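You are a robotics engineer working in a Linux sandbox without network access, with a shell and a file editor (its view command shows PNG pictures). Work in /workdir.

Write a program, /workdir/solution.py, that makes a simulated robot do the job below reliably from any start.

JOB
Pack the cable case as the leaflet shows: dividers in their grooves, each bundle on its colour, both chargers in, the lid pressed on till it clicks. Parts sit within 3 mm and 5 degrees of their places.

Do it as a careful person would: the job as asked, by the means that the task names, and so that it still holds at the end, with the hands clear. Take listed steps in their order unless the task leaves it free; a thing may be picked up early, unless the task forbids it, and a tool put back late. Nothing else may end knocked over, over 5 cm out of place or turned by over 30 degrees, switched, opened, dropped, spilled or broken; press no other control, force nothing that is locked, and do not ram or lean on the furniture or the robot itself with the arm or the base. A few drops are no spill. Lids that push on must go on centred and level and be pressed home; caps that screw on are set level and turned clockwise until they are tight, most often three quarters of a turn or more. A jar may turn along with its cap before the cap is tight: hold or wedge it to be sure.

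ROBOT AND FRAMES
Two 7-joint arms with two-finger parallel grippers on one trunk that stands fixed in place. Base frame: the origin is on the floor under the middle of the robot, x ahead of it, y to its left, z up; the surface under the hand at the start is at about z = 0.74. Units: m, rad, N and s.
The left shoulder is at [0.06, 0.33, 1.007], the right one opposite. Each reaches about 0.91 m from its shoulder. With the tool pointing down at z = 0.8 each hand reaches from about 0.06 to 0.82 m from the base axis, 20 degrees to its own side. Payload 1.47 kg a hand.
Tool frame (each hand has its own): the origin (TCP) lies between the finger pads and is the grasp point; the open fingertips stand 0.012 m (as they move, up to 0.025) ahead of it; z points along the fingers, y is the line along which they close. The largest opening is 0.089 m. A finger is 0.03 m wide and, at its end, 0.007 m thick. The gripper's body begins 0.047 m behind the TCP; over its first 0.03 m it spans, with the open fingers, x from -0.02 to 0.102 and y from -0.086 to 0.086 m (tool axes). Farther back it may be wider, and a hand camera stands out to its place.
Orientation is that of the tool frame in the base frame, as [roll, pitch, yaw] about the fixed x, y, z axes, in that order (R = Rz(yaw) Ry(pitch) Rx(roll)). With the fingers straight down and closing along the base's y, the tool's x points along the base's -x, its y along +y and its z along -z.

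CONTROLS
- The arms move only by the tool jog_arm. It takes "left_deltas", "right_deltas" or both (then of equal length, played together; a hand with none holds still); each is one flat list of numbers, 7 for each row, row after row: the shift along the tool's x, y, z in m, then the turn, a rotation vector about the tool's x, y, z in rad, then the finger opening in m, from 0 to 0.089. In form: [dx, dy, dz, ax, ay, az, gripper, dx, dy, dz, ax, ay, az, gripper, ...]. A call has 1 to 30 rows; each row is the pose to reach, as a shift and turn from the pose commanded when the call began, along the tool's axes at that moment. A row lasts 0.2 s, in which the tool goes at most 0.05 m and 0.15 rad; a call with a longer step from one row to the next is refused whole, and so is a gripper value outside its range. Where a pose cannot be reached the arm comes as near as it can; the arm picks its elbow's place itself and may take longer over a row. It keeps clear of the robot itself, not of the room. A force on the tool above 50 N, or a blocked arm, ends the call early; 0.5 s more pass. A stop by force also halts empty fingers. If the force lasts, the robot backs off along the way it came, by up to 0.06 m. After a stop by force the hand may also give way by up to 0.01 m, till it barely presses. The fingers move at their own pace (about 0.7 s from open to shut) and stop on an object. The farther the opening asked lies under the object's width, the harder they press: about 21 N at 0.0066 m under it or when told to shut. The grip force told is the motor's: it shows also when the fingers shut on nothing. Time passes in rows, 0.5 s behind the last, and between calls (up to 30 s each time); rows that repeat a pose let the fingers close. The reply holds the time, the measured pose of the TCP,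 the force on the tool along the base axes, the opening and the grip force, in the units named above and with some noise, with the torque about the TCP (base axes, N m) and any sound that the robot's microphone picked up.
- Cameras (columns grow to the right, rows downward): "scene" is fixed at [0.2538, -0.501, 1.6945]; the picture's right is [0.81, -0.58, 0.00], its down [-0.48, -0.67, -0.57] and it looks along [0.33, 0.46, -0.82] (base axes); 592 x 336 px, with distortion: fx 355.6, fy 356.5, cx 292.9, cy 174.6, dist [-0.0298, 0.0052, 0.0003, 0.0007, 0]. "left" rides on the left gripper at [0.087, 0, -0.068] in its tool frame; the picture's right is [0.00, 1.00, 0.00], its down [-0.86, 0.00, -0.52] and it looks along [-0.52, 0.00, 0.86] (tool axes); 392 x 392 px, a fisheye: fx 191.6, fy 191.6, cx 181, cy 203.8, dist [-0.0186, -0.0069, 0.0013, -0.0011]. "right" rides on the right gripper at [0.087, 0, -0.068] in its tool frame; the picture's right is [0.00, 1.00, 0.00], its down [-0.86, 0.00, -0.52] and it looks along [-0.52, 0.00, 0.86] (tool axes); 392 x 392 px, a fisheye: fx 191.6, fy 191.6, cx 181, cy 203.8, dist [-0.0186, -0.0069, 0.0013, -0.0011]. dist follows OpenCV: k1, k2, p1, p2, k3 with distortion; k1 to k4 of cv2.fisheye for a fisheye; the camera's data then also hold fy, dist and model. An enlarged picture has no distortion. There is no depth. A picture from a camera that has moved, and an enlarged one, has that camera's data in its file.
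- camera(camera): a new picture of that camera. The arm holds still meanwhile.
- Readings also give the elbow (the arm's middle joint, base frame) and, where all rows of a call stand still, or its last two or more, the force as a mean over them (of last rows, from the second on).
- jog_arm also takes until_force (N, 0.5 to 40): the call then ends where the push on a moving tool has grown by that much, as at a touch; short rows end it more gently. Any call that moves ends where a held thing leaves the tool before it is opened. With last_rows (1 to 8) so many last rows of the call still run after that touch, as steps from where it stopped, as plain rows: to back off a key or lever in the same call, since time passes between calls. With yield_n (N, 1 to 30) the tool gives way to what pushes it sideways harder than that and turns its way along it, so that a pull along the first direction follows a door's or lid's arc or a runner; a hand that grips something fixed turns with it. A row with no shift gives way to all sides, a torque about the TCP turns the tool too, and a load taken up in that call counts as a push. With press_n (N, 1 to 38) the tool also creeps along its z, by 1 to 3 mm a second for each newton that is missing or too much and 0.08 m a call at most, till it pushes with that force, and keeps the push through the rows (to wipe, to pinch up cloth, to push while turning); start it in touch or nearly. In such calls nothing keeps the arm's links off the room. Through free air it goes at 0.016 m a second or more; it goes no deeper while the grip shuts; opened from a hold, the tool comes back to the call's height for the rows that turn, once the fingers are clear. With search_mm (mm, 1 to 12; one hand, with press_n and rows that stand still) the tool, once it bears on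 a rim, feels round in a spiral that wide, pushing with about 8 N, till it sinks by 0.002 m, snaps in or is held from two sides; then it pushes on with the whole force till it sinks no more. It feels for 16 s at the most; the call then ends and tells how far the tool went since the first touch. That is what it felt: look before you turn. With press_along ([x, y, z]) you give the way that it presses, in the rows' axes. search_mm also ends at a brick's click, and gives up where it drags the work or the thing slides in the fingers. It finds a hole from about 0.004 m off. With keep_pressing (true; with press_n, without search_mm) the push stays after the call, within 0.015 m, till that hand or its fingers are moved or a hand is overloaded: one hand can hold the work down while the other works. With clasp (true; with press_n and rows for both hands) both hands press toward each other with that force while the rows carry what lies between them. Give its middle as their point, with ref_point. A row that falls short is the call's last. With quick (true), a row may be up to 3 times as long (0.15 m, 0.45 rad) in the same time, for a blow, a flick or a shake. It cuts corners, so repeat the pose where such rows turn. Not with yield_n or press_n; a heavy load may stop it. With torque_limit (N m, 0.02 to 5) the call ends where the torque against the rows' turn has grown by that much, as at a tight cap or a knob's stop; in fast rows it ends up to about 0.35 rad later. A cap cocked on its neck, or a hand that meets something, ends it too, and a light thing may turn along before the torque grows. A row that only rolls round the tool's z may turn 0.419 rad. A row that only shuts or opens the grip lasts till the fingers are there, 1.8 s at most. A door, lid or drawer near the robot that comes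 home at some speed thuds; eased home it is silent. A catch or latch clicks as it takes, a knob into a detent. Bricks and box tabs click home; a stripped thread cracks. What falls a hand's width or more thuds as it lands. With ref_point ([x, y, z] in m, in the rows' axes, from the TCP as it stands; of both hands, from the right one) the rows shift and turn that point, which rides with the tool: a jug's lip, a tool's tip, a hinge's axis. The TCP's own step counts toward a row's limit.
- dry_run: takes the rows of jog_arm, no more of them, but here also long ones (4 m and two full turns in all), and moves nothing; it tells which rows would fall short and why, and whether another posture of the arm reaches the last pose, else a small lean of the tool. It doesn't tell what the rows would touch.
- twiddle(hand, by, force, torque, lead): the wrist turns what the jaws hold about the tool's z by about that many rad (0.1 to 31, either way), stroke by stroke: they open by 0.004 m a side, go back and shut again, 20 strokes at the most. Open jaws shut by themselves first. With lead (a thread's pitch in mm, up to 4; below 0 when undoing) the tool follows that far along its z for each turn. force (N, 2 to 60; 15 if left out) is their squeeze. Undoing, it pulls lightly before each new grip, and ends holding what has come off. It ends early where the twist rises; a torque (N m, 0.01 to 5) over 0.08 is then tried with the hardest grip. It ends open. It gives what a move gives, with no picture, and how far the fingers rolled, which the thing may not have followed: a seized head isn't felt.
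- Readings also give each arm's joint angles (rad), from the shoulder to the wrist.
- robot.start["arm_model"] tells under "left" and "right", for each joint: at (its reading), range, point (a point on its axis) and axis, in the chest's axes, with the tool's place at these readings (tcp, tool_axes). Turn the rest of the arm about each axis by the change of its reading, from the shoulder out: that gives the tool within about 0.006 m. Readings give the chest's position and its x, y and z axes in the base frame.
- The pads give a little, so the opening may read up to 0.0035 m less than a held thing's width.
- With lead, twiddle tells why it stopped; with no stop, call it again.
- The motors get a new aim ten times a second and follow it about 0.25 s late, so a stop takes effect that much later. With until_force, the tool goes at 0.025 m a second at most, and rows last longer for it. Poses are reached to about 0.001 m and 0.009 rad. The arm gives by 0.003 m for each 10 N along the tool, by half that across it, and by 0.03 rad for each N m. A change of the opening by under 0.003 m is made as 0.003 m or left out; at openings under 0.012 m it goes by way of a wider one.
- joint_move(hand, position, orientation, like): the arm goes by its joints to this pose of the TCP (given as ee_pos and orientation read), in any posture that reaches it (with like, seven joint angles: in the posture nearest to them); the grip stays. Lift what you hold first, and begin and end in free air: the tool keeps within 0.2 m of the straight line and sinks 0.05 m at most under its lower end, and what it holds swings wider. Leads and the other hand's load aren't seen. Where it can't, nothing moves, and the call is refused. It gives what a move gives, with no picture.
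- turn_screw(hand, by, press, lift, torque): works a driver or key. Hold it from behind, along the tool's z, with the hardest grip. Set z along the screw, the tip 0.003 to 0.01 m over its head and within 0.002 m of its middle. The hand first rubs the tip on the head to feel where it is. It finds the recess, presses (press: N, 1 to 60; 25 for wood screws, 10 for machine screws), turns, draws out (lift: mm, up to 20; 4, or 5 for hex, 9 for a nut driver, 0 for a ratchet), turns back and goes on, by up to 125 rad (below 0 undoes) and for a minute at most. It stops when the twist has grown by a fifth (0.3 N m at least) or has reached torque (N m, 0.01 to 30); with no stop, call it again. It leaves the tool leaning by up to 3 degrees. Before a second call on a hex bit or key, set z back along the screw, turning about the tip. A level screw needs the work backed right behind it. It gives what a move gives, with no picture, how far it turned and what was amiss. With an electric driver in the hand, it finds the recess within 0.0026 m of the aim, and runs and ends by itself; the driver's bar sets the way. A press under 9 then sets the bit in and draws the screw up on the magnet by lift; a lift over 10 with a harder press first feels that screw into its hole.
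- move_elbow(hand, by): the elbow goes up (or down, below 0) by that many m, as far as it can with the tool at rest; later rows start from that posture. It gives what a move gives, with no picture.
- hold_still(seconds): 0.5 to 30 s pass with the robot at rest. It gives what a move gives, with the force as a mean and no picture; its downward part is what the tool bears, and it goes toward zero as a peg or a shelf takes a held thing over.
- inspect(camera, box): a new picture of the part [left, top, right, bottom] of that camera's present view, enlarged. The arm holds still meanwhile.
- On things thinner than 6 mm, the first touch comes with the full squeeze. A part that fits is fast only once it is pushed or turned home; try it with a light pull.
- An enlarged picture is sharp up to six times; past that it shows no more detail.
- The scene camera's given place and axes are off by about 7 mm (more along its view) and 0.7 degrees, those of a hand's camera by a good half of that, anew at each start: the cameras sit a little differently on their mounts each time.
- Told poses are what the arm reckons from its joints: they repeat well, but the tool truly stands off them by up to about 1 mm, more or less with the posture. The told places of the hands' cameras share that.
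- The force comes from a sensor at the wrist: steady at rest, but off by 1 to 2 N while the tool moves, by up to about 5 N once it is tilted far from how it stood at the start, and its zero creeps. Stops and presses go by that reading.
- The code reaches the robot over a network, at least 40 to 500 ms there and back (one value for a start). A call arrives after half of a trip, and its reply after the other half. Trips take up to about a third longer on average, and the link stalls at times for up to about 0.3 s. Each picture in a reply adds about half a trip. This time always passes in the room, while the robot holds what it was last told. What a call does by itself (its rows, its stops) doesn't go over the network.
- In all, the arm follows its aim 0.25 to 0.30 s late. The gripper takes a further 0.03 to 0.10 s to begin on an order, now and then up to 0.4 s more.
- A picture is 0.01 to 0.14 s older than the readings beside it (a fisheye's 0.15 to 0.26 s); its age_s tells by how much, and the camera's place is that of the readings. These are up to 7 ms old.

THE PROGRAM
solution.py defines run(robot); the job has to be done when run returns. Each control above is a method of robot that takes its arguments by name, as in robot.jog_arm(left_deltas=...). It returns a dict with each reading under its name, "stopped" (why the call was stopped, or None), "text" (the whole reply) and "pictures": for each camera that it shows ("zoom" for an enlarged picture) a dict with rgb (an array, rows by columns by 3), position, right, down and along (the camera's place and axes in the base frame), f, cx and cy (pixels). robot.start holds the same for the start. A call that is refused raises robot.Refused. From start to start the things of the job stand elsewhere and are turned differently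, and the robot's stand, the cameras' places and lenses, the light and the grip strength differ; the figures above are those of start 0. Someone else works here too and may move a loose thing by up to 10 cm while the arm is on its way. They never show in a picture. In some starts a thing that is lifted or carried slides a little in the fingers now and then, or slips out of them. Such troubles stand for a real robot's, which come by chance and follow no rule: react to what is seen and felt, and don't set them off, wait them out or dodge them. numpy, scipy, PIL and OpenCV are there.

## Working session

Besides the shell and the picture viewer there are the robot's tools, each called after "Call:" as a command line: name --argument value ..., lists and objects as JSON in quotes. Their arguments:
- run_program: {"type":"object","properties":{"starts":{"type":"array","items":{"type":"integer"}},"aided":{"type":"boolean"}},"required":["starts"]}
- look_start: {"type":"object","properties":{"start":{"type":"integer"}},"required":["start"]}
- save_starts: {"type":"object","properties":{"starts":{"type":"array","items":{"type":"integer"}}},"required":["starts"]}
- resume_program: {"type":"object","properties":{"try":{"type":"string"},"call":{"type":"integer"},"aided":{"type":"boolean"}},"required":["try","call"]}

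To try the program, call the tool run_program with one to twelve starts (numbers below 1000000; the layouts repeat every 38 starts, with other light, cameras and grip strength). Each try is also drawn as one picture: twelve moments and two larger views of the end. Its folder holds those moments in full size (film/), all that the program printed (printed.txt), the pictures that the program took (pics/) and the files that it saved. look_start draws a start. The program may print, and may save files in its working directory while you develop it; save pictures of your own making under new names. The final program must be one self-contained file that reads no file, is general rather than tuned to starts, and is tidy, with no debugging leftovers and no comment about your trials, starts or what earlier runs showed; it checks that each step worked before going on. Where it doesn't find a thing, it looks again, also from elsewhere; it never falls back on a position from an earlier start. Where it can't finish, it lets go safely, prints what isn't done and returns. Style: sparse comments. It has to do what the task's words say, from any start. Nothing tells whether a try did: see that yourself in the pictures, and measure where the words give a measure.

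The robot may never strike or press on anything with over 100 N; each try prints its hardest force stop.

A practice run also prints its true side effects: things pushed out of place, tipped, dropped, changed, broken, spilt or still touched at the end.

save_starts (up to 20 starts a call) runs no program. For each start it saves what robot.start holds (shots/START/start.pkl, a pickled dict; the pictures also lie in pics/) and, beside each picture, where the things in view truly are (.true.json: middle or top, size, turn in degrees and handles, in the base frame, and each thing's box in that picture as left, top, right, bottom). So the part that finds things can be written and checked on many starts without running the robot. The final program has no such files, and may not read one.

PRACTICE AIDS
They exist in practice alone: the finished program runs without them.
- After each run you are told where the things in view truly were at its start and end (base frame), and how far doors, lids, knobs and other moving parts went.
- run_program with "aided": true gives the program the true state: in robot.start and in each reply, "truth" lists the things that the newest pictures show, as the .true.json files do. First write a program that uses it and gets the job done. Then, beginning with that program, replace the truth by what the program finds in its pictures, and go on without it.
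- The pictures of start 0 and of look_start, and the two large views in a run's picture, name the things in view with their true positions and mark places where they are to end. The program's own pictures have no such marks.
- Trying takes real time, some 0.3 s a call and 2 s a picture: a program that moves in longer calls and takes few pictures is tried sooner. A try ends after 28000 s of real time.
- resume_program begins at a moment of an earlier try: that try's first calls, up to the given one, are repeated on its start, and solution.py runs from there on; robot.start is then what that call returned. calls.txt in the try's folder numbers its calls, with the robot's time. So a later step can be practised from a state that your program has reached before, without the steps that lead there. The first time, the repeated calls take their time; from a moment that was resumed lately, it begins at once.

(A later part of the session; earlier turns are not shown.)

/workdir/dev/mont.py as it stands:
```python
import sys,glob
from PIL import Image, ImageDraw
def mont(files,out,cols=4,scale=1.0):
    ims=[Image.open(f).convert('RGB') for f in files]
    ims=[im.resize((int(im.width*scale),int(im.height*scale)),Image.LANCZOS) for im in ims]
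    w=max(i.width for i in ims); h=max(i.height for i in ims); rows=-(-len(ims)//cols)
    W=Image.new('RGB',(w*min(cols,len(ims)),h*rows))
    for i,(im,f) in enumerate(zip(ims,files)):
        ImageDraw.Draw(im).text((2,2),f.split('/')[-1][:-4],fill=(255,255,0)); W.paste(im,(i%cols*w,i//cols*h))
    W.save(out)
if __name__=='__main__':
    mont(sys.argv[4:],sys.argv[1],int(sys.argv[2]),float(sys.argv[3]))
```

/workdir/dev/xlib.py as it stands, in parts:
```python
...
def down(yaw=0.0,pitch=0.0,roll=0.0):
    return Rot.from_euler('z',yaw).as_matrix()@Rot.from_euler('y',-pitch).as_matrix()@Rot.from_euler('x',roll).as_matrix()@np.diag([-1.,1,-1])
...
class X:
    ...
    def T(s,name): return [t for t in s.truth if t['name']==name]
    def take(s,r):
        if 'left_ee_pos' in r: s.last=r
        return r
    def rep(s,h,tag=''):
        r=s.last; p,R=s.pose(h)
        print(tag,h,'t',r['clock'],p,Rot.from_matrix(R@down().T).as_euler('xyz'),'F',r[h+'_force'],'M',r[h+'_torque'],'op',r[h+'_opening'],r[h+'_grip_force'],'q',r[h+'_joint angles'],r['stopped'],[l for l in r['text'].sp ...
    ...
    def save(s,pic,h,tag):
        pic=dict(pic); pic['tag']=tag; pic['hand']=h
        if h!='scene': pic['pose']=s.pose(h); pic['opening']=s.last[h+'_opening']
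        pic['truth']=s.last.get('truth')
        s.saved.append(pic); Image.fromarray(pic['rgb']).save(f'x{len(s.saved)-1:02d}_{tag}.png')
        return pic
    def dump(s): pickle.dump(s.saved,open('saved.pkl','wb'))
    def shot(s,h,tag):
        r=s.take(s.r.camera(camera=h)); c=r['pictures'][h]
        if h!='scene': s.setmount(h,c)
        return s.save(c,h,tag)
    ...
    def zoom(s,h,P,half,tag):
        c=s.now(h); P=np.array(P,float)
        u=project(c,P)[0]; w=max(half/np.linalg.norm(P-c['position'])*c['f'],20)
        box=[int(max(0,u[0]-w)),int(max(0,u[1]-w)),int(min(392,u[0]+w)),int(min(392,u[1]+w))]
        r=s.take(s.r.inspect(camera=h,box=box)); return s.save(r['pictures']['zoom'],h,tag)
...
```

Call:
run_program --starts '[4]' --aided true

```text
start 4: the program ran to its end; ended at 20 s after 30 calls; force stops 0; side effects: none; picture: runs/005_start4/film.png
truly, at the start (base frame, m): case divider middle [0.51, -0.24, 0.766], turned -90.0 degrees; case divider middle [0.546, -0.24, 0.766], turned -90.0 degrees; case divider middle [0.582, -0.24, 0.766], turned -90.0 degrees; case divider middle [0.618, -0.24, 0.766], turned -90.0 degrees; cable bundle middle [0.716, 0.321, 0.761], turned 3.0 degrees; cable bundle middle [0.764, 0.421, 0.758], turned -79.0 degrees; cable bundle middle [0.592, 0.418, 0.757], turned -140.0 degrees; cable bundle middle [0.585, 0.254, 0.761], turned 162.0 degrees; cable bundle middle [0.716, 0.252, 0.761], turned 0.0 degrees; travel charger middle [0.678, -0.214, 0.759], turned -83.0 degrees; travel charger middle [0.668, -0.288, 0.759], turned 113.0 degrees; case lid middle [0.718, 0.04, 0.762], turned -90.0 degrees; cable case middle [0.545, 0.04, 0.766], turned -90.0 degrees; green work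 board middle [0.628, 0.04, 0.75], turned -90.0 degrees; orange t-shirt middle [0.537, -0.485, 0.767], its own corners (two of the hem, then the upper outer ends) [[0.528, -0.524, 0.746], [0.546, -0.538, 0.745], [0.628, -0.492, 0.746], [0.458, -0.581, 0.745]], the middle of its top edge [0.488, -0.481, 0.745], 25% lying open; laundry basket middle [0.55, -0.492, 0.76], turned -90.0 degrees
truly, at the end (base frame, m): case divider middle [0.51, -0.24, 0.766], turned -90.0 degrees; case divider middle [0.546, -0.24, 0.766], turned -90.0 degrees; case divider middle [0.582, -0.24, 0.766], turned -90.0 degrees; case divider middle [0.618, -0.24, 0.766], turned -90.0 degrees; cable bundle middle [0.716, 0.321, 0.761], turned 3.0 degrees; cable bundle middle [0.764, 0.421, 0.758], turned -79.0 degrees; cable bundle middle [0.592, 0.418, 0.757], turned -140.0 degrees; cable bundle middle [0.585, 0.254, 0.761], turned 162.0 degrees; cable bundle middle [0.716, 0.252, 0.761], turned 0.0 degrees; travel charger middle [0.678, -0.214, 0.759], turned -83.0 degrees; travel charger middle [0.668, -0.288, 0.759], turned 113.0 degrees; case lid middle [0.718, 0.04, 0.762], turned -90.0 degrees; orange t-shirt middle [0.537, -0.485, 0.767], its own corners (two of the hem, then the upper outer ends) [[0.528, -0.524, 0.746], [0.546, -0.538, 0.745], [0.628, -0.492, 0.746], [0.458, -0.581, 0.745]], the middle of its top edge [0.488, -0.481, 0.745], 25% lying open; blue flannel middle [0.757, -0.44, 0.762], its own corners [[0.772, -0.47, 0.743], [0.748, -0.555, 0.752], [0.817, -0.502, 0.743], [0.736, -0.347, 0.745]], 26% lying open; laundry basket middle [0.55, -0.492, 0.76], turned -90.0 degrees; cable case middle [0.545, 0.04, 0.766], turned -90.0 degrees
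 left t 1.8 [0.6202 0.2708 0.9995] [ 0.0016 -0.347  -0.0006] F [0.4, 0.0, -1.4] M [-0.01, -0.02, 0.0] op 0.0888 0.0 q [0.538, 0.063, -0.428, 1.998, -0.023, 0.742, -3.014] None []
 left t 5.1 [0.56   0.1492 0.9001] [ 0.0036 -0.004   0.0016] F [-0.1, 0.0, 0.2] M [-0.01, -0.03, 0.0] op 0.0888 0.0 q [0.614, 0.279, -0.29, 1.901, 0.091, 0.974, -2.855] None []
 left t 7.8 [0.5606 0.3003 0.9   ] [-0.0036  0.003  -0.0006] F [0.1, 0.1, 0.3] M [-0.03, 0.02, 0.0] op 0.0888 0.0 q [-0.106, 0.182, 0.173, 2.021, -0.035, 0.946, -3.058] None []
 left t 9.6 [0.7191 0.2904 0.8994] [-0.0006 -0.002  -0.0016] F [-0.1, -0.2, 0.0] M [0.04, -0.03, 0.01] op 0.0888 0.0 q [-0.04, 0.742, 0.161, 1.18, -0.117, 1.229, -3.025] None []
 left t 12.7 [0.4508 0.3497 1.0009] [-0.0006  0.     -0.0004] F [0.2, -0.1, -0.2] M [0.01, 0.03, -0.01] op 0.0888 0.1 q [-2.065, 0.536, 2.199, 2.213, -0.443, 1.292, -2.805] None []
 right t 14.8 [ 0.5795 -0.0604  0.8997] [0.0006 0.003  0.0004] F [0.1, -0.1, -0.6] M [0.0, -0.01, 0.02] op 0.0888 0.1 q [2.765, -0.824, -1.95, 1.592, -0.789, 1.285, -2.196] None []
 right t 17.2 [ 0.6631 -0.0252  0.8998] [ 0.0016 -0.002  -0.0006] F [0.0, -0.3, 0.3] M [0.03, -0.01, 0.01] op 0.0888 0.0 q [3.056, -1.306, -1.588, 0.97, -1.34, 1.703, -2.243] None ['right hand out of reach, approached as far as the arm can: row 3 (row 3: joint 1 at its end (1 is at the shoulder); short by 0.024 m and 0.0 rad)']
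 right t 19.5 [ 0.5998 -0.2393  0.9006] [-0.0016 -0.002  -0.0016] F [-0.1, -0.3, 0.3] M [0.03, -0.04, 0.01] op 0.0888 0.0 q [2.265, -1.311, -1.419, 1.728, -1.292, 1.677, -2.253] None []
```

```bash
cd /workdir/runs/005_start4; python3 ../../dev/mont.py /tmp/a.png 4 1.2 x0[0-7]*.png; python3 ../../dev/mont.py /tmp/b.png 4 1.2 x0[89]*.png x1[0-9]*.png; ls
```

```text
calls.txt
film
film.png
pics
printed.txt
saved.pkl
solution.py
x00_leaf.png
x01_leaf0.png
x02_leaf1.png
x03_leaf2.png
x04_leaf3.png
x05_leaf4.png
x06_leaf5.png
x07_case.png
x08_caseL.png
x09_groove.png
x10_groove.png
x11_blue.png
x12_red.png
x13_purple.png
x14_case.png
x15_bay.png
x16_bay.png
x17_bay.png
x18_handle.png
x19_lidcorner.png
x20_rack.png
x21_ch.png
```

View /tmp/a.png

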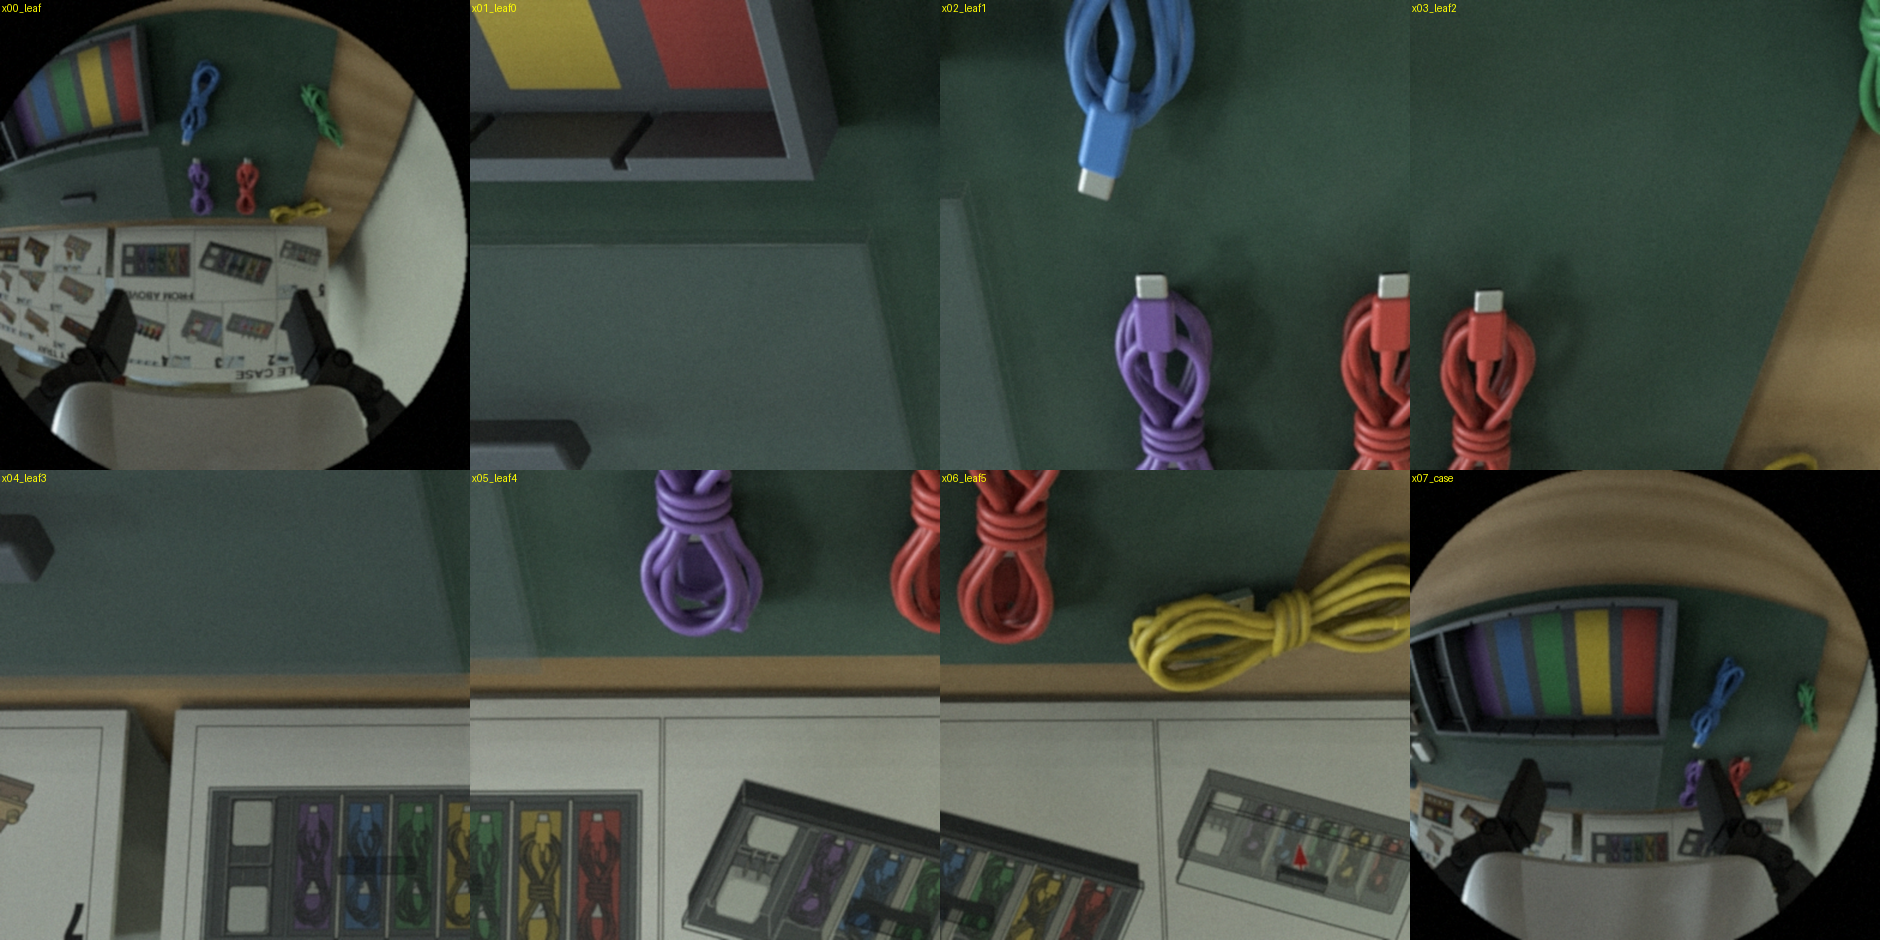

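View /tmp/b.png

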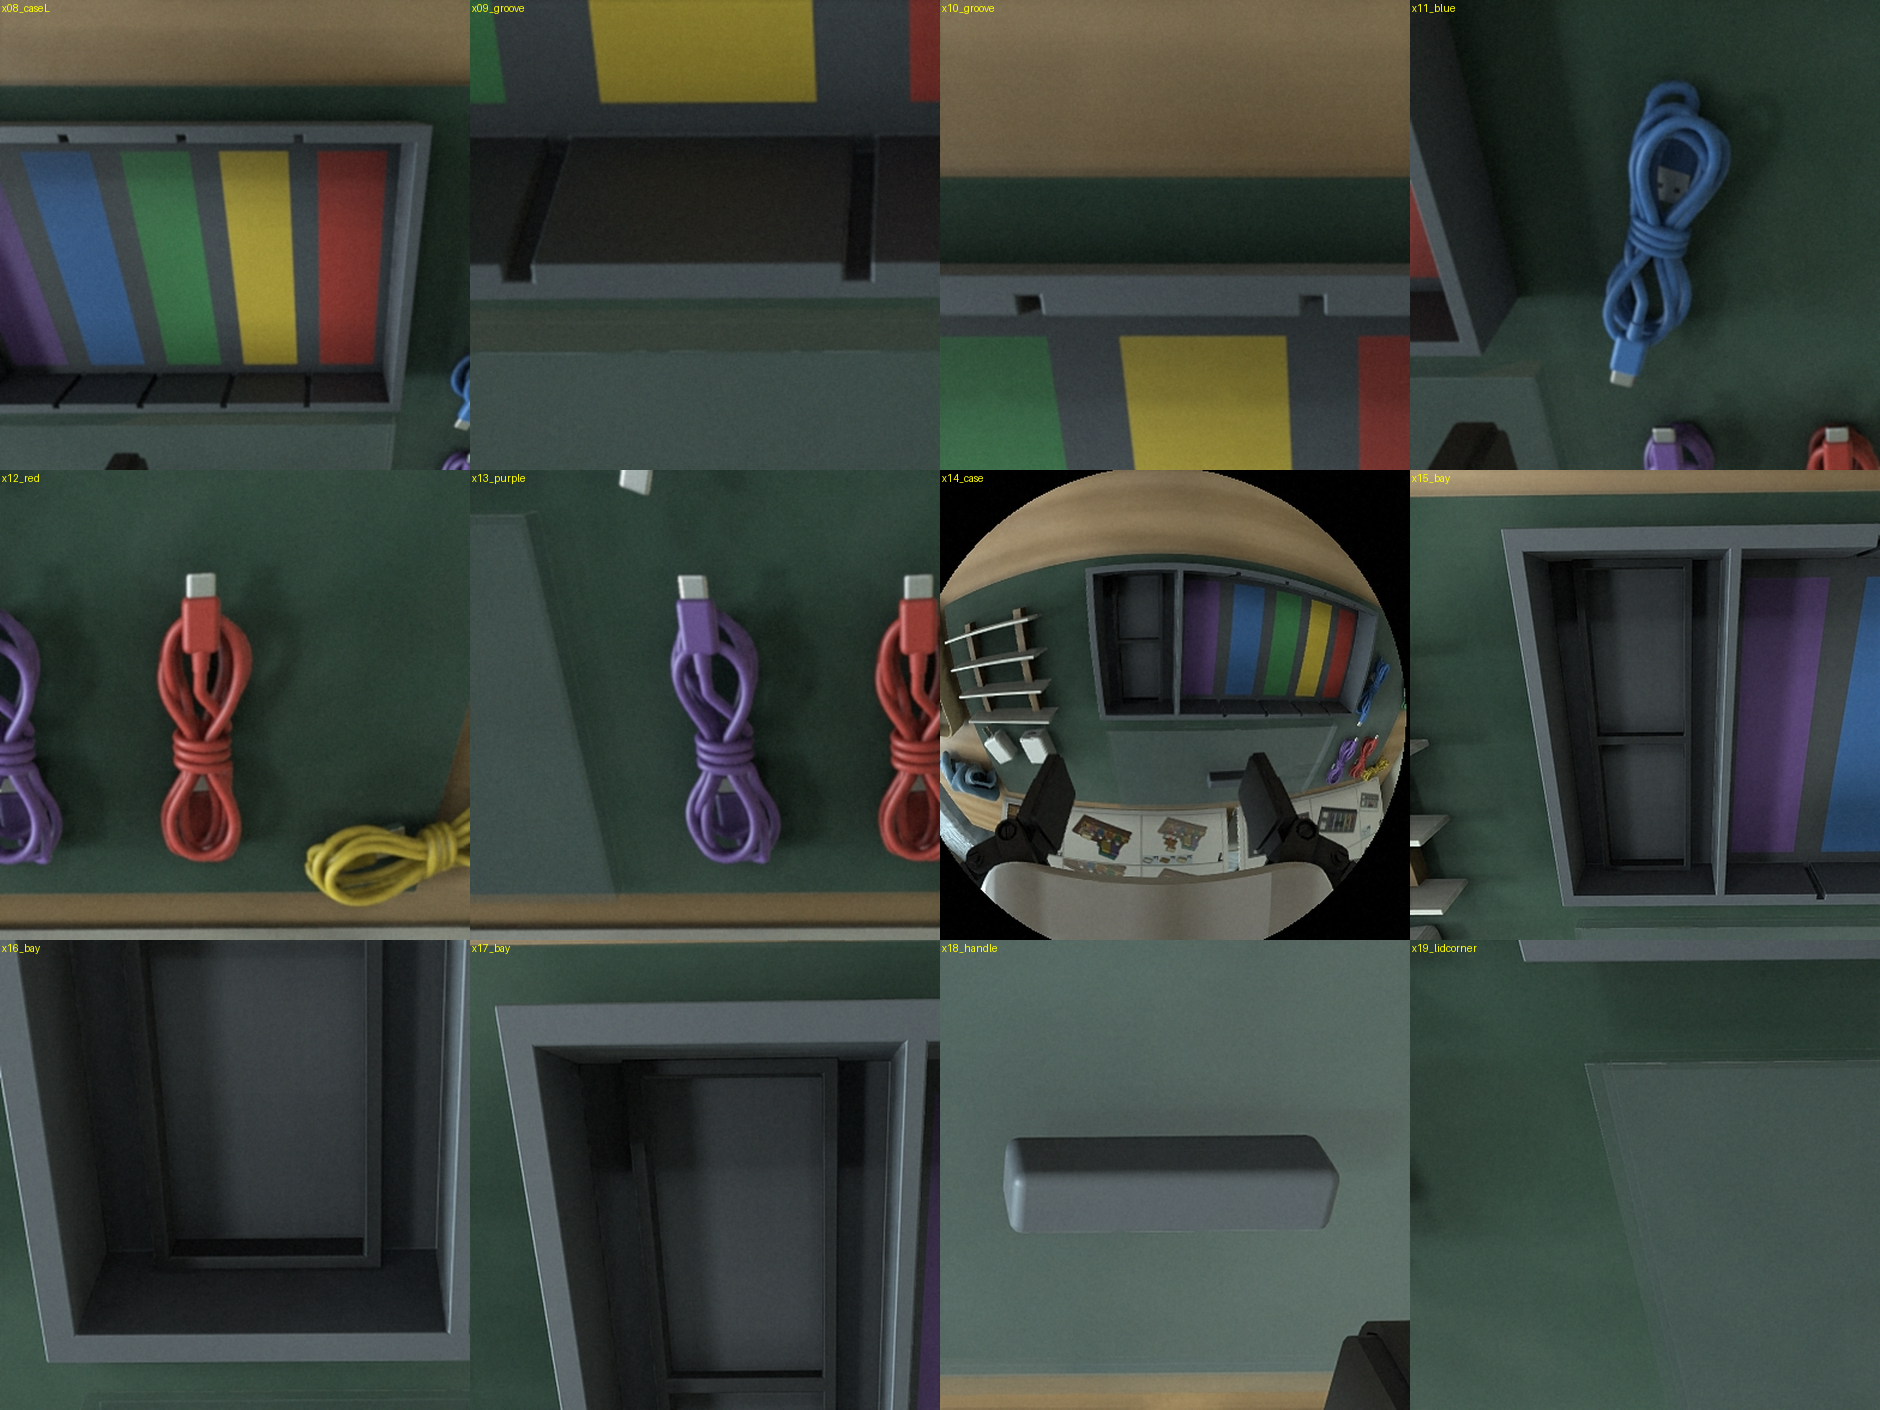

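```bash
cd /workdir/dev; cat > kin.py <<'E'
import numpy as np
from scipy.spatial.transform import Rotation as Rot
def rod(a,t):
    K=np.array([[0,-a[2],a[1]],[a[2],0,-a[0]],[-a[1],a[0],0]]); return np.eye(3)+np.sin(t)*K+(1-np.cos(t))*K@K
class Kin:
    def __init__(s,start,h):
        m=start['arm_model'][h]; C=np.array(start['chest axes']).T; o=np.array(start['chest position'])
        s.at=np.array(m['at']); s.rng=np.array(m['range']); s.pt=np.array(m['point'])@C.T+o
        s.ax=np.array(m['axis'])@C.T; s.ax/=np.linalg.norm(s.ax,axis=1)[:,None]
        s.tcp=C@np.array(m['tcp'])+o; s.R=Rot.from_matrix(C@np.array(m['tool_axes']).T).as_matrix()
    def fk(s,q):
        R=np.eye(3); t=np.zeros(3); P=[];A=[]
        for i in range(7):
            P.append(R@s.pt[i]+t); A.append(R@s.ax[i])
            Q=rod(s.ax[i],q[i]-s.at[i]); t=t+R@(s.pt[i]-Q@s.pt[i]); R=R@Q
        return R@s.tcp+t,R@s.R,np.array(P),np.array(A)
    def ik(s,p,R,q=None):
        if q is None:
            q=np.array([np.arctan2(p[1]-s.pt[0][1],p[0]-s.pt[0][0])*s.ax[0][2],0.5,0,1.5,0,1.0,0])
            _,R0,_,A=s.fk(q); v=R0.T@R[:,0]; q[6]=np.arctan2(v[1],v[0])*np.sign(A[6]@R0[:,2])
        q=np.array(q,float); free=[0,1,3,4,5,6]
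        for it in range(40):
            p0,R0,P,A=s.fk(q); e=np.r_[p-p0,0.3*Rot.from_matrix(R@R0.T).as_rotvec()]
            if np.linalg.norm(e)<1e-5: break
            J=np.r_[np.cross(A,p0-P).T,0.3*A.T][:,free]
            d=np.linalg.solve(J.T@J+1e-4*np.eye(6),J.T@e); q[free]+=d/max(1,np.abs(d).max()/0.4)
        return q,np.linalg.norm(e)
E
python3 -c "
import pickle,numpy as np
from kin import *; from xlib import down
st=pickle.load(open('../shots/0/start.pkl','rb'))
for h in ('left','right'):
    k=Kin(st,h); print(h,k.fk(k.at)[0]); p,R,P,A=k.fk(np.zeros(7)); print(p);print(R);print(P);print(A)
    sy=0.33 if h=='left' else -0.33
    for x in (0.4,0.5,0.6,0.7,0.74,0.76,0.77,0.78,0.79):
        print(x,*k.ik(np.array([x,sy,0.77]),down()))
    print(*k.ik(np.array([0.55,0,0.77]),down()))
    print(*k.ik(np.array([0.55,0,0.77]),down(1.57)))
    print(*k.ik(np.array([0.55,0,0.77]),down(-1.57)))
"

```

```text
left [0.447  0.1216 1.0532]
[-0.0408  0.33    1.8893]
[[-1.     -0.0003  0.0001]
 [ 0.0003 -1.     -0.0001]
 [ 0.0001 -0.0001  1.    ]]
[[ 0.0601  0.33    1.007 ]
 [ 0.0601  0.33    1.007 ]
 [ 0.06    0.33    1.3   ]
 [ 0.1126  0.33    1.3   ]
 [ 0.0351  0.3299  1.6425]
 [ 0.0351  0.3299  1.6425]
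 [-0.0408  0.33    1.7395]]
[[ 0.      0.     -1.    ]
 [ 0.0001  1.      0.    ]
 [-0.     -0.     -1.    ]
 [ 0.0002  1.      0.    ]
 [-0.0001 -0.     -1.    ]
 [ 0.0002  1.      0.    ]
 [-0.0001  0.0001 -1.    ]]
0.4 [-0.0002  0.0106  0.      2.7183  0.      0.4126 -3.1416] 1.1213072306906102e-06
0.5 [-0.0002  0.2642  0.      2.36   -0.      0.5173 -3.1415] 8.198227463568826e-06
0.6 [-0.0002  0.5143  0.      1.9542 -0.0001  0.6731 -3.1415] 2.1547314224358582e-07
0.7 [-0.0002  0.8102  0.      1.4376 -0.0001  0.8937 -3.1416] 1.518725349337837e-07
0.74 [-0.0002  0.9697  0.      1.15   -0.0001  1.0218 -3.1416] 1.1932302843002999e-06
0.76 [-0.0002  1.0758  0.      0.9566 -0.0001  1.1091 -3.1416] 9.697761234828659e-06
0.77 [-0.0002  1.1453  0.      0.8293 -0.0001  1.1669 -3.1416] 2.371362573930313e-06
0.78 [-0.0002  1.2459  0.      0.6443 -0.0001  1.2513 -3.1416] 6.5566197699164245e-06
0.79 [-0.0001  1.4284  0.      0.3087 -0.0001  1.3993 -3.1416] 0.0048808507210474595
[ 0.5926  0.654   0.      1.7138 -0.0001  0.7737 -2.5488] 9.97022151558928e-06
[ 0.5926  0.6539  0.      1.7139 -0.0001  0.7737 -0.9787] 9.971117205376323e-06
[ 0.5926  0.654   0.      1.7137 -0.0001  0.7738  2.1644] 9.968637389203643e-06
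right [ 0.3733 -0.2742  1.08  ]
[-0.0411 -0.3301  1.8894]
[[-1.     -0.0003  0.    ]
 [ 0.0003 -1.     -0.0001]
 [ 0.     -0.0001  1.    ]]
[[ 0.0599 -0.33    1.007 ]
 [ 0.0599 -0.33    1.007 ]
 [ 0.0599 -0.33    1.3   ]
 [ 0.1124 -0.3301  1.3   ]
 [ 0.035  -0.33    1.6425]
 [ 0.035  -0.33    1.6425]
 [-0.041  -0.33    1.7396]]
[[ 0.      0.      1.    ]
 [ 0.0002  1.      0.    ]
 [ 0.     -0.      1.    ]
 [ 0.0001  1.      0.    ]
 [ 0.0001  0.      1.    ]
 [ 0.0002  1.      0.0001]
 [ 0.     -0.0001  1.    ]]
0.4 [0.0002 0.0108 0.     2.7175 0.0002 0.4133 3.1416] 1.0872740859500369e-06
0.5 [0.0002 0.2645 0.     2.3591 0.0002 0.5179 3.1416] 8.00462553057603e-06
0.6 [0.0002 0.5147 0.     1.9532 0.0001 0.6737 3.1416] 2.1280410290276015e-07
0.7 [0.0002 0.8107 0.     1.4363 0.0001 0.8946 3.1417] 1.5244808003992634e-07
0.74 [0.0002 0.9705 0.     1.1482 0.0001 1.0228 3.1417] 1.2092900015496812e-06
0.76 [0.0002 1.0769 0.     0.9543 0.0001 1.1103 3.1417] 9.946996620301791e-06
0.77 [0.0002 1.1467 0.     0.8264 0.0001 1.1684 3.1417] 2.4789562763984707e-06
0.78 [0.0002 1.2485 0.     0.6392 0.0001 1.2538 3.1417] 7.330096697182479e-06
0.79 [0.0002 1.4305 0.     0.3045 0.0001 1.4014 3.1417] 0.005129701757369192
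[ 0.5927  0.6543  0.      1.7128  0.0001  0.7744 -2.549 ] 9.928342764253863e-06
[0.5929 0.6543 0.     1.7128 0.0001 0.7744 2.1644] 9.928552275461437e-06
[ 0.5927  0.654   0.      1.7135  0.0001  0.7741 -0.979 ] 9.938739187408767e-06
```

```bash
cd /workdir/dev; cat > util.py <<'E'
from xlib import *
def ray(pic,uv):
    uv=np.atleast_2d(np.array(uv,float)); x=(uv[:,0]-pic['cx'])/pic['f']; y=(uv[:,1]-pic['cy'])/pic.get('fy',pic['f'])
    if pic.get('model')=='fisheye':
        x,y=cv2.fisheye.undistortPoints(np.c_[x,y][None],np.eye(3),np.array(pic['dist']))[0].T
    elif pic.get('model')=='radial':
        x,y=cv2.undistortPoints(np.c_[x,y][None],np.eye(3),np.array(pic['dist']))[:,0].T
    d=np.outer(x,pic['right'])+np.outer(y,pic['down'])+pic['along']; return d/np.linalg.norm(d,axis=1)[:,None]
def atz(pic,uv,z):
    d=ray(pic,uv); return pic['position']+d*((z-pic['position'][2])/d[:,2])[:,None]
def tri(*obs):
    A=np.zeros((3,3)); b=np.zeros(3)
    for pic,uv in obs:
        d=ray(pic,uv)[0]; M=np.eye(3)-np.outer(d,d); A+=M; b+=M@pic['position']
    return np.linalg.solve(A,b)
def start(s): return pickle.load(open(f'/workdir/shots/{s}/start.pkl','rb'))
def grid(im,k=3,step=20):
    im=cv2.resize(im,None,fx=k,fy=k,interpolation=cv2.INTER_CUBIC)
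    for u in range(0,im.shape[1]//k,step):
        cv2.line(im,(u*k,0),(u*k,8),(255,255,0)); cv2.putText(im,str(u),(u*k,20),0,0.35,(255,255,0))
    for v in range(0,im.shape[0]//k,step):
        cv2.line(im,(0,v*k),(8,v*k),(255,255,0)); cv2.putText(im,str(v),(10,v*k+4),0,0.35,(255,255,0))
    return im
def show(im,name='/tmp/a.png'): Image.fromarray(np.clip(im,0,255).astype(np.uint8)).save(name)
E
python3 -c "
from util import *
S=pickle.load(open('../runs/005_start4/saved.pkl','rb'))
print(atz(S[4],[[146,200],[390,198]],0.74),atz(S[6],[[0,195],[390,196]],0.74))
a=grid(start(3)['pictures']['scene']['rgb'],3); show(a)
"

```

```text
[[0.825  0.0688 0.74  ]
 [0.8241 0.188  0.74  ]] [[0.825  0.3009 0.74  ]
 [0.8264 0.4749 0.74  ]]
```

View /tmp/a.png

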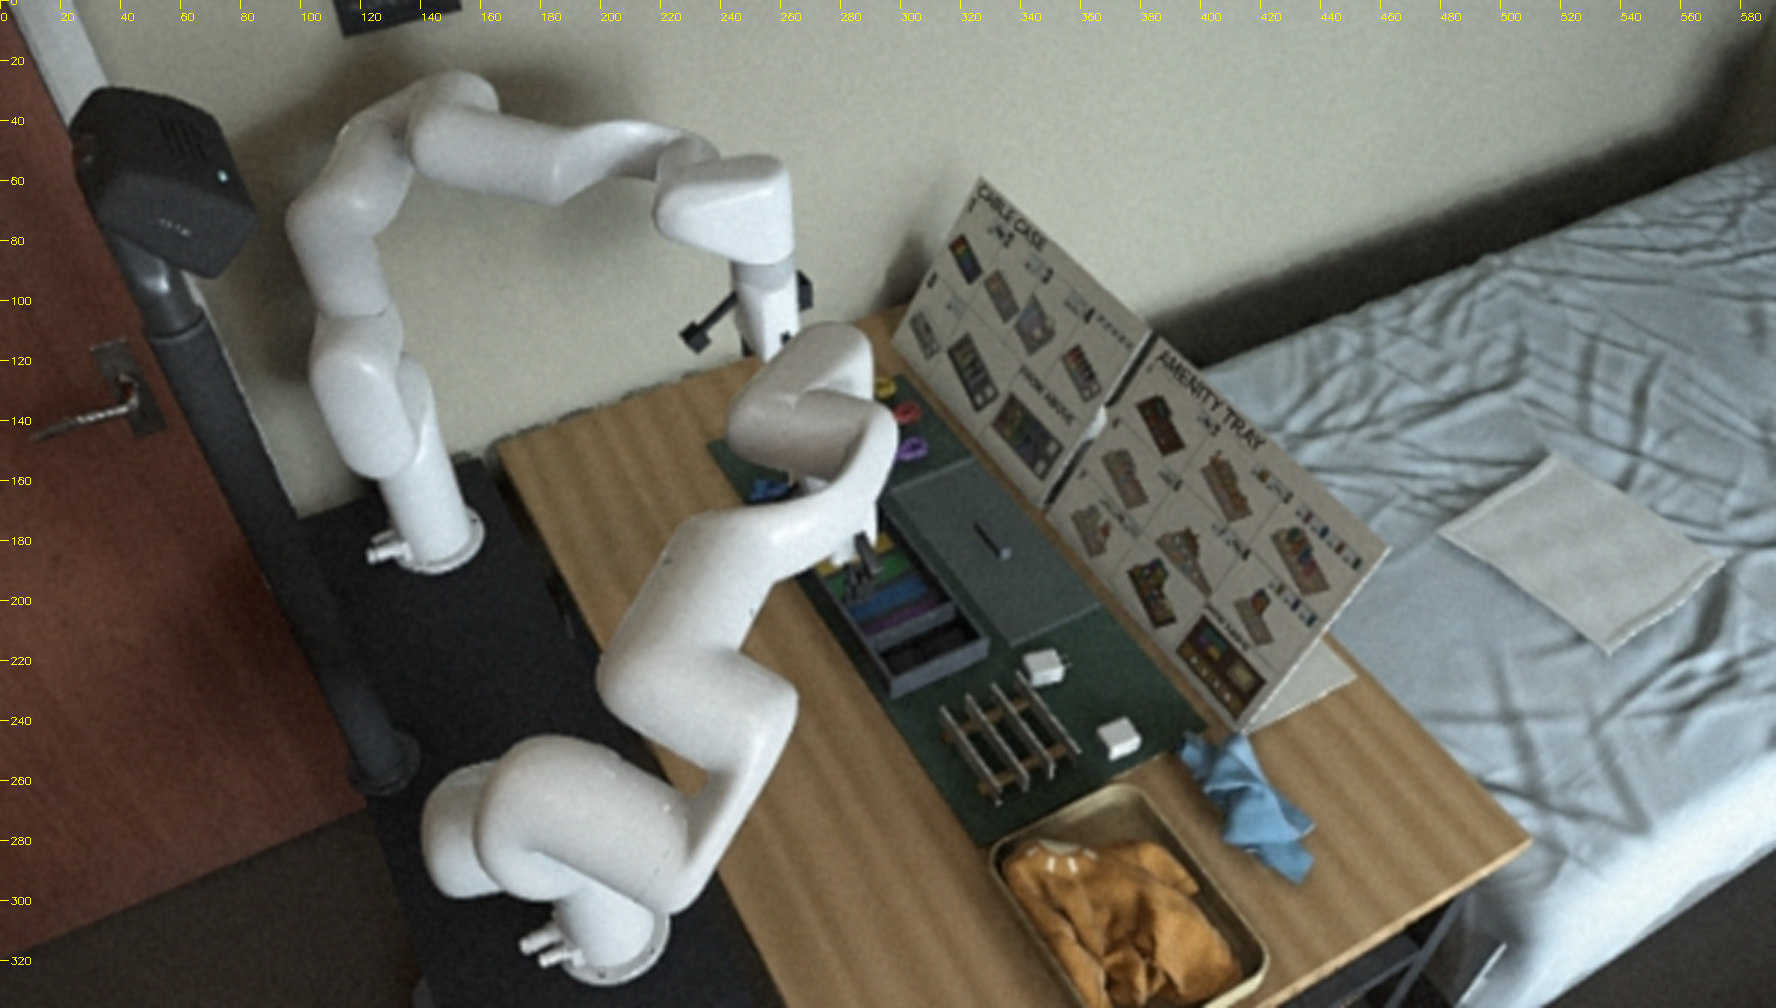

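```bash
cd /workdir/dev; python3 -c "
from util import *
p=start(3)['pictures']['scene']
print('table corners',atz(p,np.array([[497,447],[900,305],[1530,842]])/3,0.74))
b=atz(p,np.array([[891,343],[1043,508],[1047,513],[1238,730]])/3,0.74); print('leaflet foot',b)
for uv,y in [([980,176],b[0,1]),([1150,331],b[1,1]),([1390,549],b[3,1])]:
    d=ray(p,np.array(uv)/3)[0]; print(p['position']+d*(y-p['position'][1])/d[1])
print('basket',atz(p,np.array([[990,860],[1120,785],[1270,960]])/3,0.78))
"
cat > e2.py <<'E'
def run(robot):
    x=X(robot); c=np.array(x.T('cable case')[0]['centre']); K={h:Kin(robot.start,h) for h in('left','right')}
    def go(h,p,R):
        q,e=K[h].ik(np.array(p,float),R); q[6]=(q[6]+np.pi)%(2*np.pi)-np.pi
        t=x.last['clock']
        try:
            x.take(robot.joint_move(hand=h,position=[float(v) for v in p],orientation=[float(v) for v in Rot.from_matrix(R).as_euler('xyz')],like=[float(v) for v in q]))
        except robot.Refused as ex: print('REFUSED',ex); return
        print('want',np.array(p),q,e); x.rep(h)
    def look(h,P,dist,R,off=(0,-0.25,1)):
        m,A=x.mount[h]; v=np.array(off,float); v=R@A@v/np.linalg.norm(v)
        go(h,np.array(P)-v*dist-R@m,R)
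    go('right',[0.35,-0.42,1.0],down(0.5))
    n=np.array([0.114,0,0.272]); n/=np.linalg.norm(n); foot=np.array([c[0]+0.281,c[1]+0.03,0.74])
    L=lambda u,v: foot+[0,u,0]+n*v
    look('left',L(0.075,0.055),0.20,down(0.25,0.45),(0,0,1))
    x.shot('left','leaf')
    x.zoom('left',L(0.075,0.055),0.065,'above')
    x.zoom('left',L(0.045,0.055),0.03,'aboveR')
    x.zoom('left',L(0.075,0.055),0.03,'aboveM')
    x.zoom('left',L(0.11,0.055),0.03,'aboveL')
    x.zoom('left',L(0.21,0.065),0.07,'done')
    look('left',L(0.12,0.19),0.22,down(0.25,0.45),(0,0,1))
    x.shot('left','leaf')
    x.zoom('left',L(0.06,0.19),0.07,'s4')
    x.zoom('left',L(0.15,0.19),0.07,'s3')
    for h in ('left','right'):
        s=1 if h=='left' else -1
        for yaw,pitch,dist in [(0,0,0.3),(1.2,0,0.3),(-1.3,0,0.3),(2.8,0,0.3),(0.1,0.4,0.25),(0.1,-0.4,0.25)]:
            look(h,c+[0,0.02,-0.01],dist,down(yaw*s,pitch),(0,-0.1,1))
            x.zoom(h,c+[0,0.02,-0.01],0.16,'cal')
        look(h,c+[0,0.02,-0.01],0.2,down(0,-0.2),(0,-0.1,1))
        for dy in (-0.11,0,0.11):
            for dx in (-0.035,0.035):
                if h=='right': x.zoom(h,c+[dx,dy,0],0.055,'geo')
        go(h,[0.35,0.42*s,1.0],down(-0.5*s))
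    x.dump()
E
cat xlib.py kin.py e2.py > ../solution.py
```

```text
table corners [[ 0.1997  0.4846  0.74  ]
 [ 0.8953  0.4899  0.74  ]
 [ 1.0249 -0.74    0.74  ]]
leaflet foot [[ 0.8325  0.41    0.74  ]
 [ 0.837  -0.0186  0.74  ]
 [ 0.8364 -0.0296  0.74  ]
 [ 0.8318 -0.4519  0.74  ]]
[0.9855 0.41   1.0005]
[ 0.9792 -0.0186  1.0014]
[ 0.9949 -0.4519  0.9802]
basket [[ 0.4562 -0.471   0.78  ]
 [ 0.6386 -0.4629  0.78  ]
 [ 0.648  -0.7134  0.78  ]]
```

Call:
run_program --starts '[4]' --aided true

```text
start 4: the program ran to its end; ended at 70 s after 46 calls; force stops 0; side effects: none; picture: runs/006_start4/film.png
truly, at the start (base frame, m): case divider middle [0.51, -0.24, 0.766], turned -90.0 degrees; case divider middle [0.546, -0.24, 0.766], turned -90.0 degrees; case divider middle [0.582, -0.24, 0.766], turned -90.0 degrees; case divider middle [0.618, -0.24, 0.766], turned -90.0 degrees; cable bundle middle [0.716, 0.321, 0.761], turned 3.0 degrees; cable bundle middle [0.764, 0.421, 0.758], turned -79.0 degrees; cable bundle middle [0.592, 0.418, 0.757], turned -140.0 degrees; cable bundle middle [0.585, 0.254, 0.761], turned 162.0 degrees; cable bundle middle [0.716, 0.252, 0.761], turned 0.0 degrees; travel charger middle [0.678, -0.214, 0.759], turned -83.0 degrees; travel charger middle [0.668, -0.288, 0.759], turned 113.0 degrees; case lid middle [0.718, 0.04, 0.762], turned -90.0 degrees; cable case middle [0.545, 0.04, 0.766], turned -90.0 degrees; green work board middle [0.628, 0.04, 0.75], turned -90.0 degrees; orange t-shirt middle [0.537, -0.485, 0.767], its own corners (two of the hem, then the upper outer ends) [[0.528, -0.524, 0.746], [0.546, -0.538, 0.745], [0.628, -0.492, 0.746], [0.458, -0.581, 0.745]], the middle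 of its top edge [0.488, -0.481, 0.745], 25% lying open; laundry basket middle [0.55, -0.492, 0.76], turned -90.0 degrees
truly, at the end (base frame, m): case divider middle [0.51, -0.24, 0.766], turned -90.0 degrees; case divider middle [0.546, -0.24, 0.766], turned -90.0 degrees; case divider middle [0.582, -0.24, 0.766], turned -90.0 degrees; case divider middle [0.618, -0.24, 0.766], turned -90.0 degrees; cable bundle middle [0.716, 0.321, 0.761], turned 3.0 degrees; cable bundle middle [0.764, 0.421, 0.758], turned -79.0 degrees; cable bundle middle [0.592, 0.418, 0.757], turned -140.0 degrees; cable bundle middle [0.585, 0.254, 0.761], turned 162.0 degrees; cable bundle middle [0.716, 0.252, 0.761], turned 0.0 degrees; travel charger middle [0.678, -0.214, 0.759], turned -83.0 degrees; travel charger middle [0.668, -0.288, 0.759], turned 113.0 degrees; case lid middle [0.718, 0.04, 0.762], turned -90.0 degrees; orange t-shirt middle [0.537, -0.485, 0.767], its own corners (two of the hem, then the upper outer ends) [[0.528, -0.524, 0.746], [0.546, -0.538, 0.745], [0.628, -0.492, 0.746], [0.458, -0.581, 0.745]], the middle of its top edge [0.488, -0.481, 0.745], 25% lying open; laundry basket middle [0.55, -0.492, 0.76], turned -90.0 degrees
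06
 left t 33.0 [0.5687 0.0606 0.866 ] [-0.0006  0.202  -0.0016] F [-0.7, 0.2, 0.8] M [-0.03, -0.12, 0.01] op 0.0888 0.1 q [0.424, 0.595, 0.038, 1.482, 0.072, 1.246, -2.714] None []
want [0.35 0.42 1.  ] [-0.301  -0.6008  0.      2.4834  0.0001  1.2591  2.341 ] 3.1100145571700724e-06
 left t 39.5 [0.3494 0.4203 1.0001] [-0.0016  0.     -0.4996] F [0.3, 0.0, -0.4] M [0.0, 0.04, 0.0] op 0.0888 0.0 q [-0.323, -0.6, 0.017, 2.484, 0.012, 1.26, 2.33] None []
want [0.5011 0.0605 0.9593] [ 0.7247  0.4112  0.      1.5199  0.0001  1.2105 -2.4172] 2.610031242948653e-07
 right t 45.6 [0.5008 0.0605 0.9591] [-0.0016  0.002   0.0016] F [-0.1, -0.1, -0.4] M [0.01, -0.03, 0.0] op 0.0888 0.2 q [0.661, 0.414, 0.08, 1.518, -0.035, 1.213, -2.396] None []
want [0.5295 0.1011 0.9593] [ 0.7429  0.6074  0.      1.2181  0.      1.3161 -1.199 ] 3.0016460811710523e-06
 right t 48.0 [0.5292 0.1011 0.9589] [-0.0016 -0.002  -1.2006] F [-0.3, -0.1, -0.4] M [0.01, -0.06, 0.0] op 0.0888 0.0 q [0.749, 0.609, -0.007, 1.215, 0.002, 1.319, -1.199] None []
want [0.5328 0.0178 0.9593] [0.6344 0.4036 0.     1.5311 0.0001 1.2069 2.4757] 2.615513415884305e-07
 right t 53.2 [0.5326 0.0173 0.9595] [-0.0006 -0.      1.3016] F [-0.1, 0.0, -0.3] M [-0.01, -0.03, 0.0] op 0.0888 0.0 q [0.651, 0.401, -0.021, 1.534, 0.009, 1.204, 2.468] None []
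want [0.5865 0.0743 0.9593] [0.6551 0.7444 0.     0.9937 0.     1.4036 0.3132] 1.0216608283222915e-06
 right t 56.7 [0.5866 0.0745 0.9592] [ 0.0036  0.     -2.8036] F [-0.3, -0.2, -0.3] M [0.02, -0.05, 0.0] op 0.0888 0.1 q [0.642, 0.749, 0.024, 0.988, -0.019, 1.407, 0.325] None []
want [0.4632 0.0687 0.893 ] [ 0.869   0.2692  0.      2.0027 -0.5191  0.7034 -1.8009] 8.492364301609216e-07
 right t 60.1 [0.4627 0.0687 0.8929] [ 0.0006 -0.398  -0.0996] F [0.4, 0.8, -0.1] M [-0.12, 0.04, -0.04] op 0.0888 0.0 q [0.827, 0.271, 0.045, 2.002, -0.532, 0.707, -1.792] None []
REFUSED it found no way there; nothing moved
want [0.5665 0.0604 0.867 ] [ 0.6149  0.8515  0.      1.053   0.1165  1.4024 -2.556 ] 8.231863986244145e-07
 right t 62.5 [0.5665 0.0608 0.8672] [-0.0036  0.201  -0.0036] F [0.1, -0.2, 0.2] M [0.03, 0.0, -0.01] op 0.0888 0.1 q [0.628, 0.855, -0.021, 1.045, 0.131, 1.408, -2.559] None []
want [ 0.35 -0.42  1.  ] [-0.3009 -0.5996  0.      2.4825  0.      1.2588  2.3404] 3.015891669298003e-06
 right t 70.3 [ 0.3493 -0.4203  0.9997] [0.0016 0.     0.5026] F [0.0, 0.0, -0.3] M [0.01, 0.0, 0.01] op 0.0888 0.1 q [-0.335, -0.6, 0.026, 2.484, 0.017, 1.258, 2.321] None []
```

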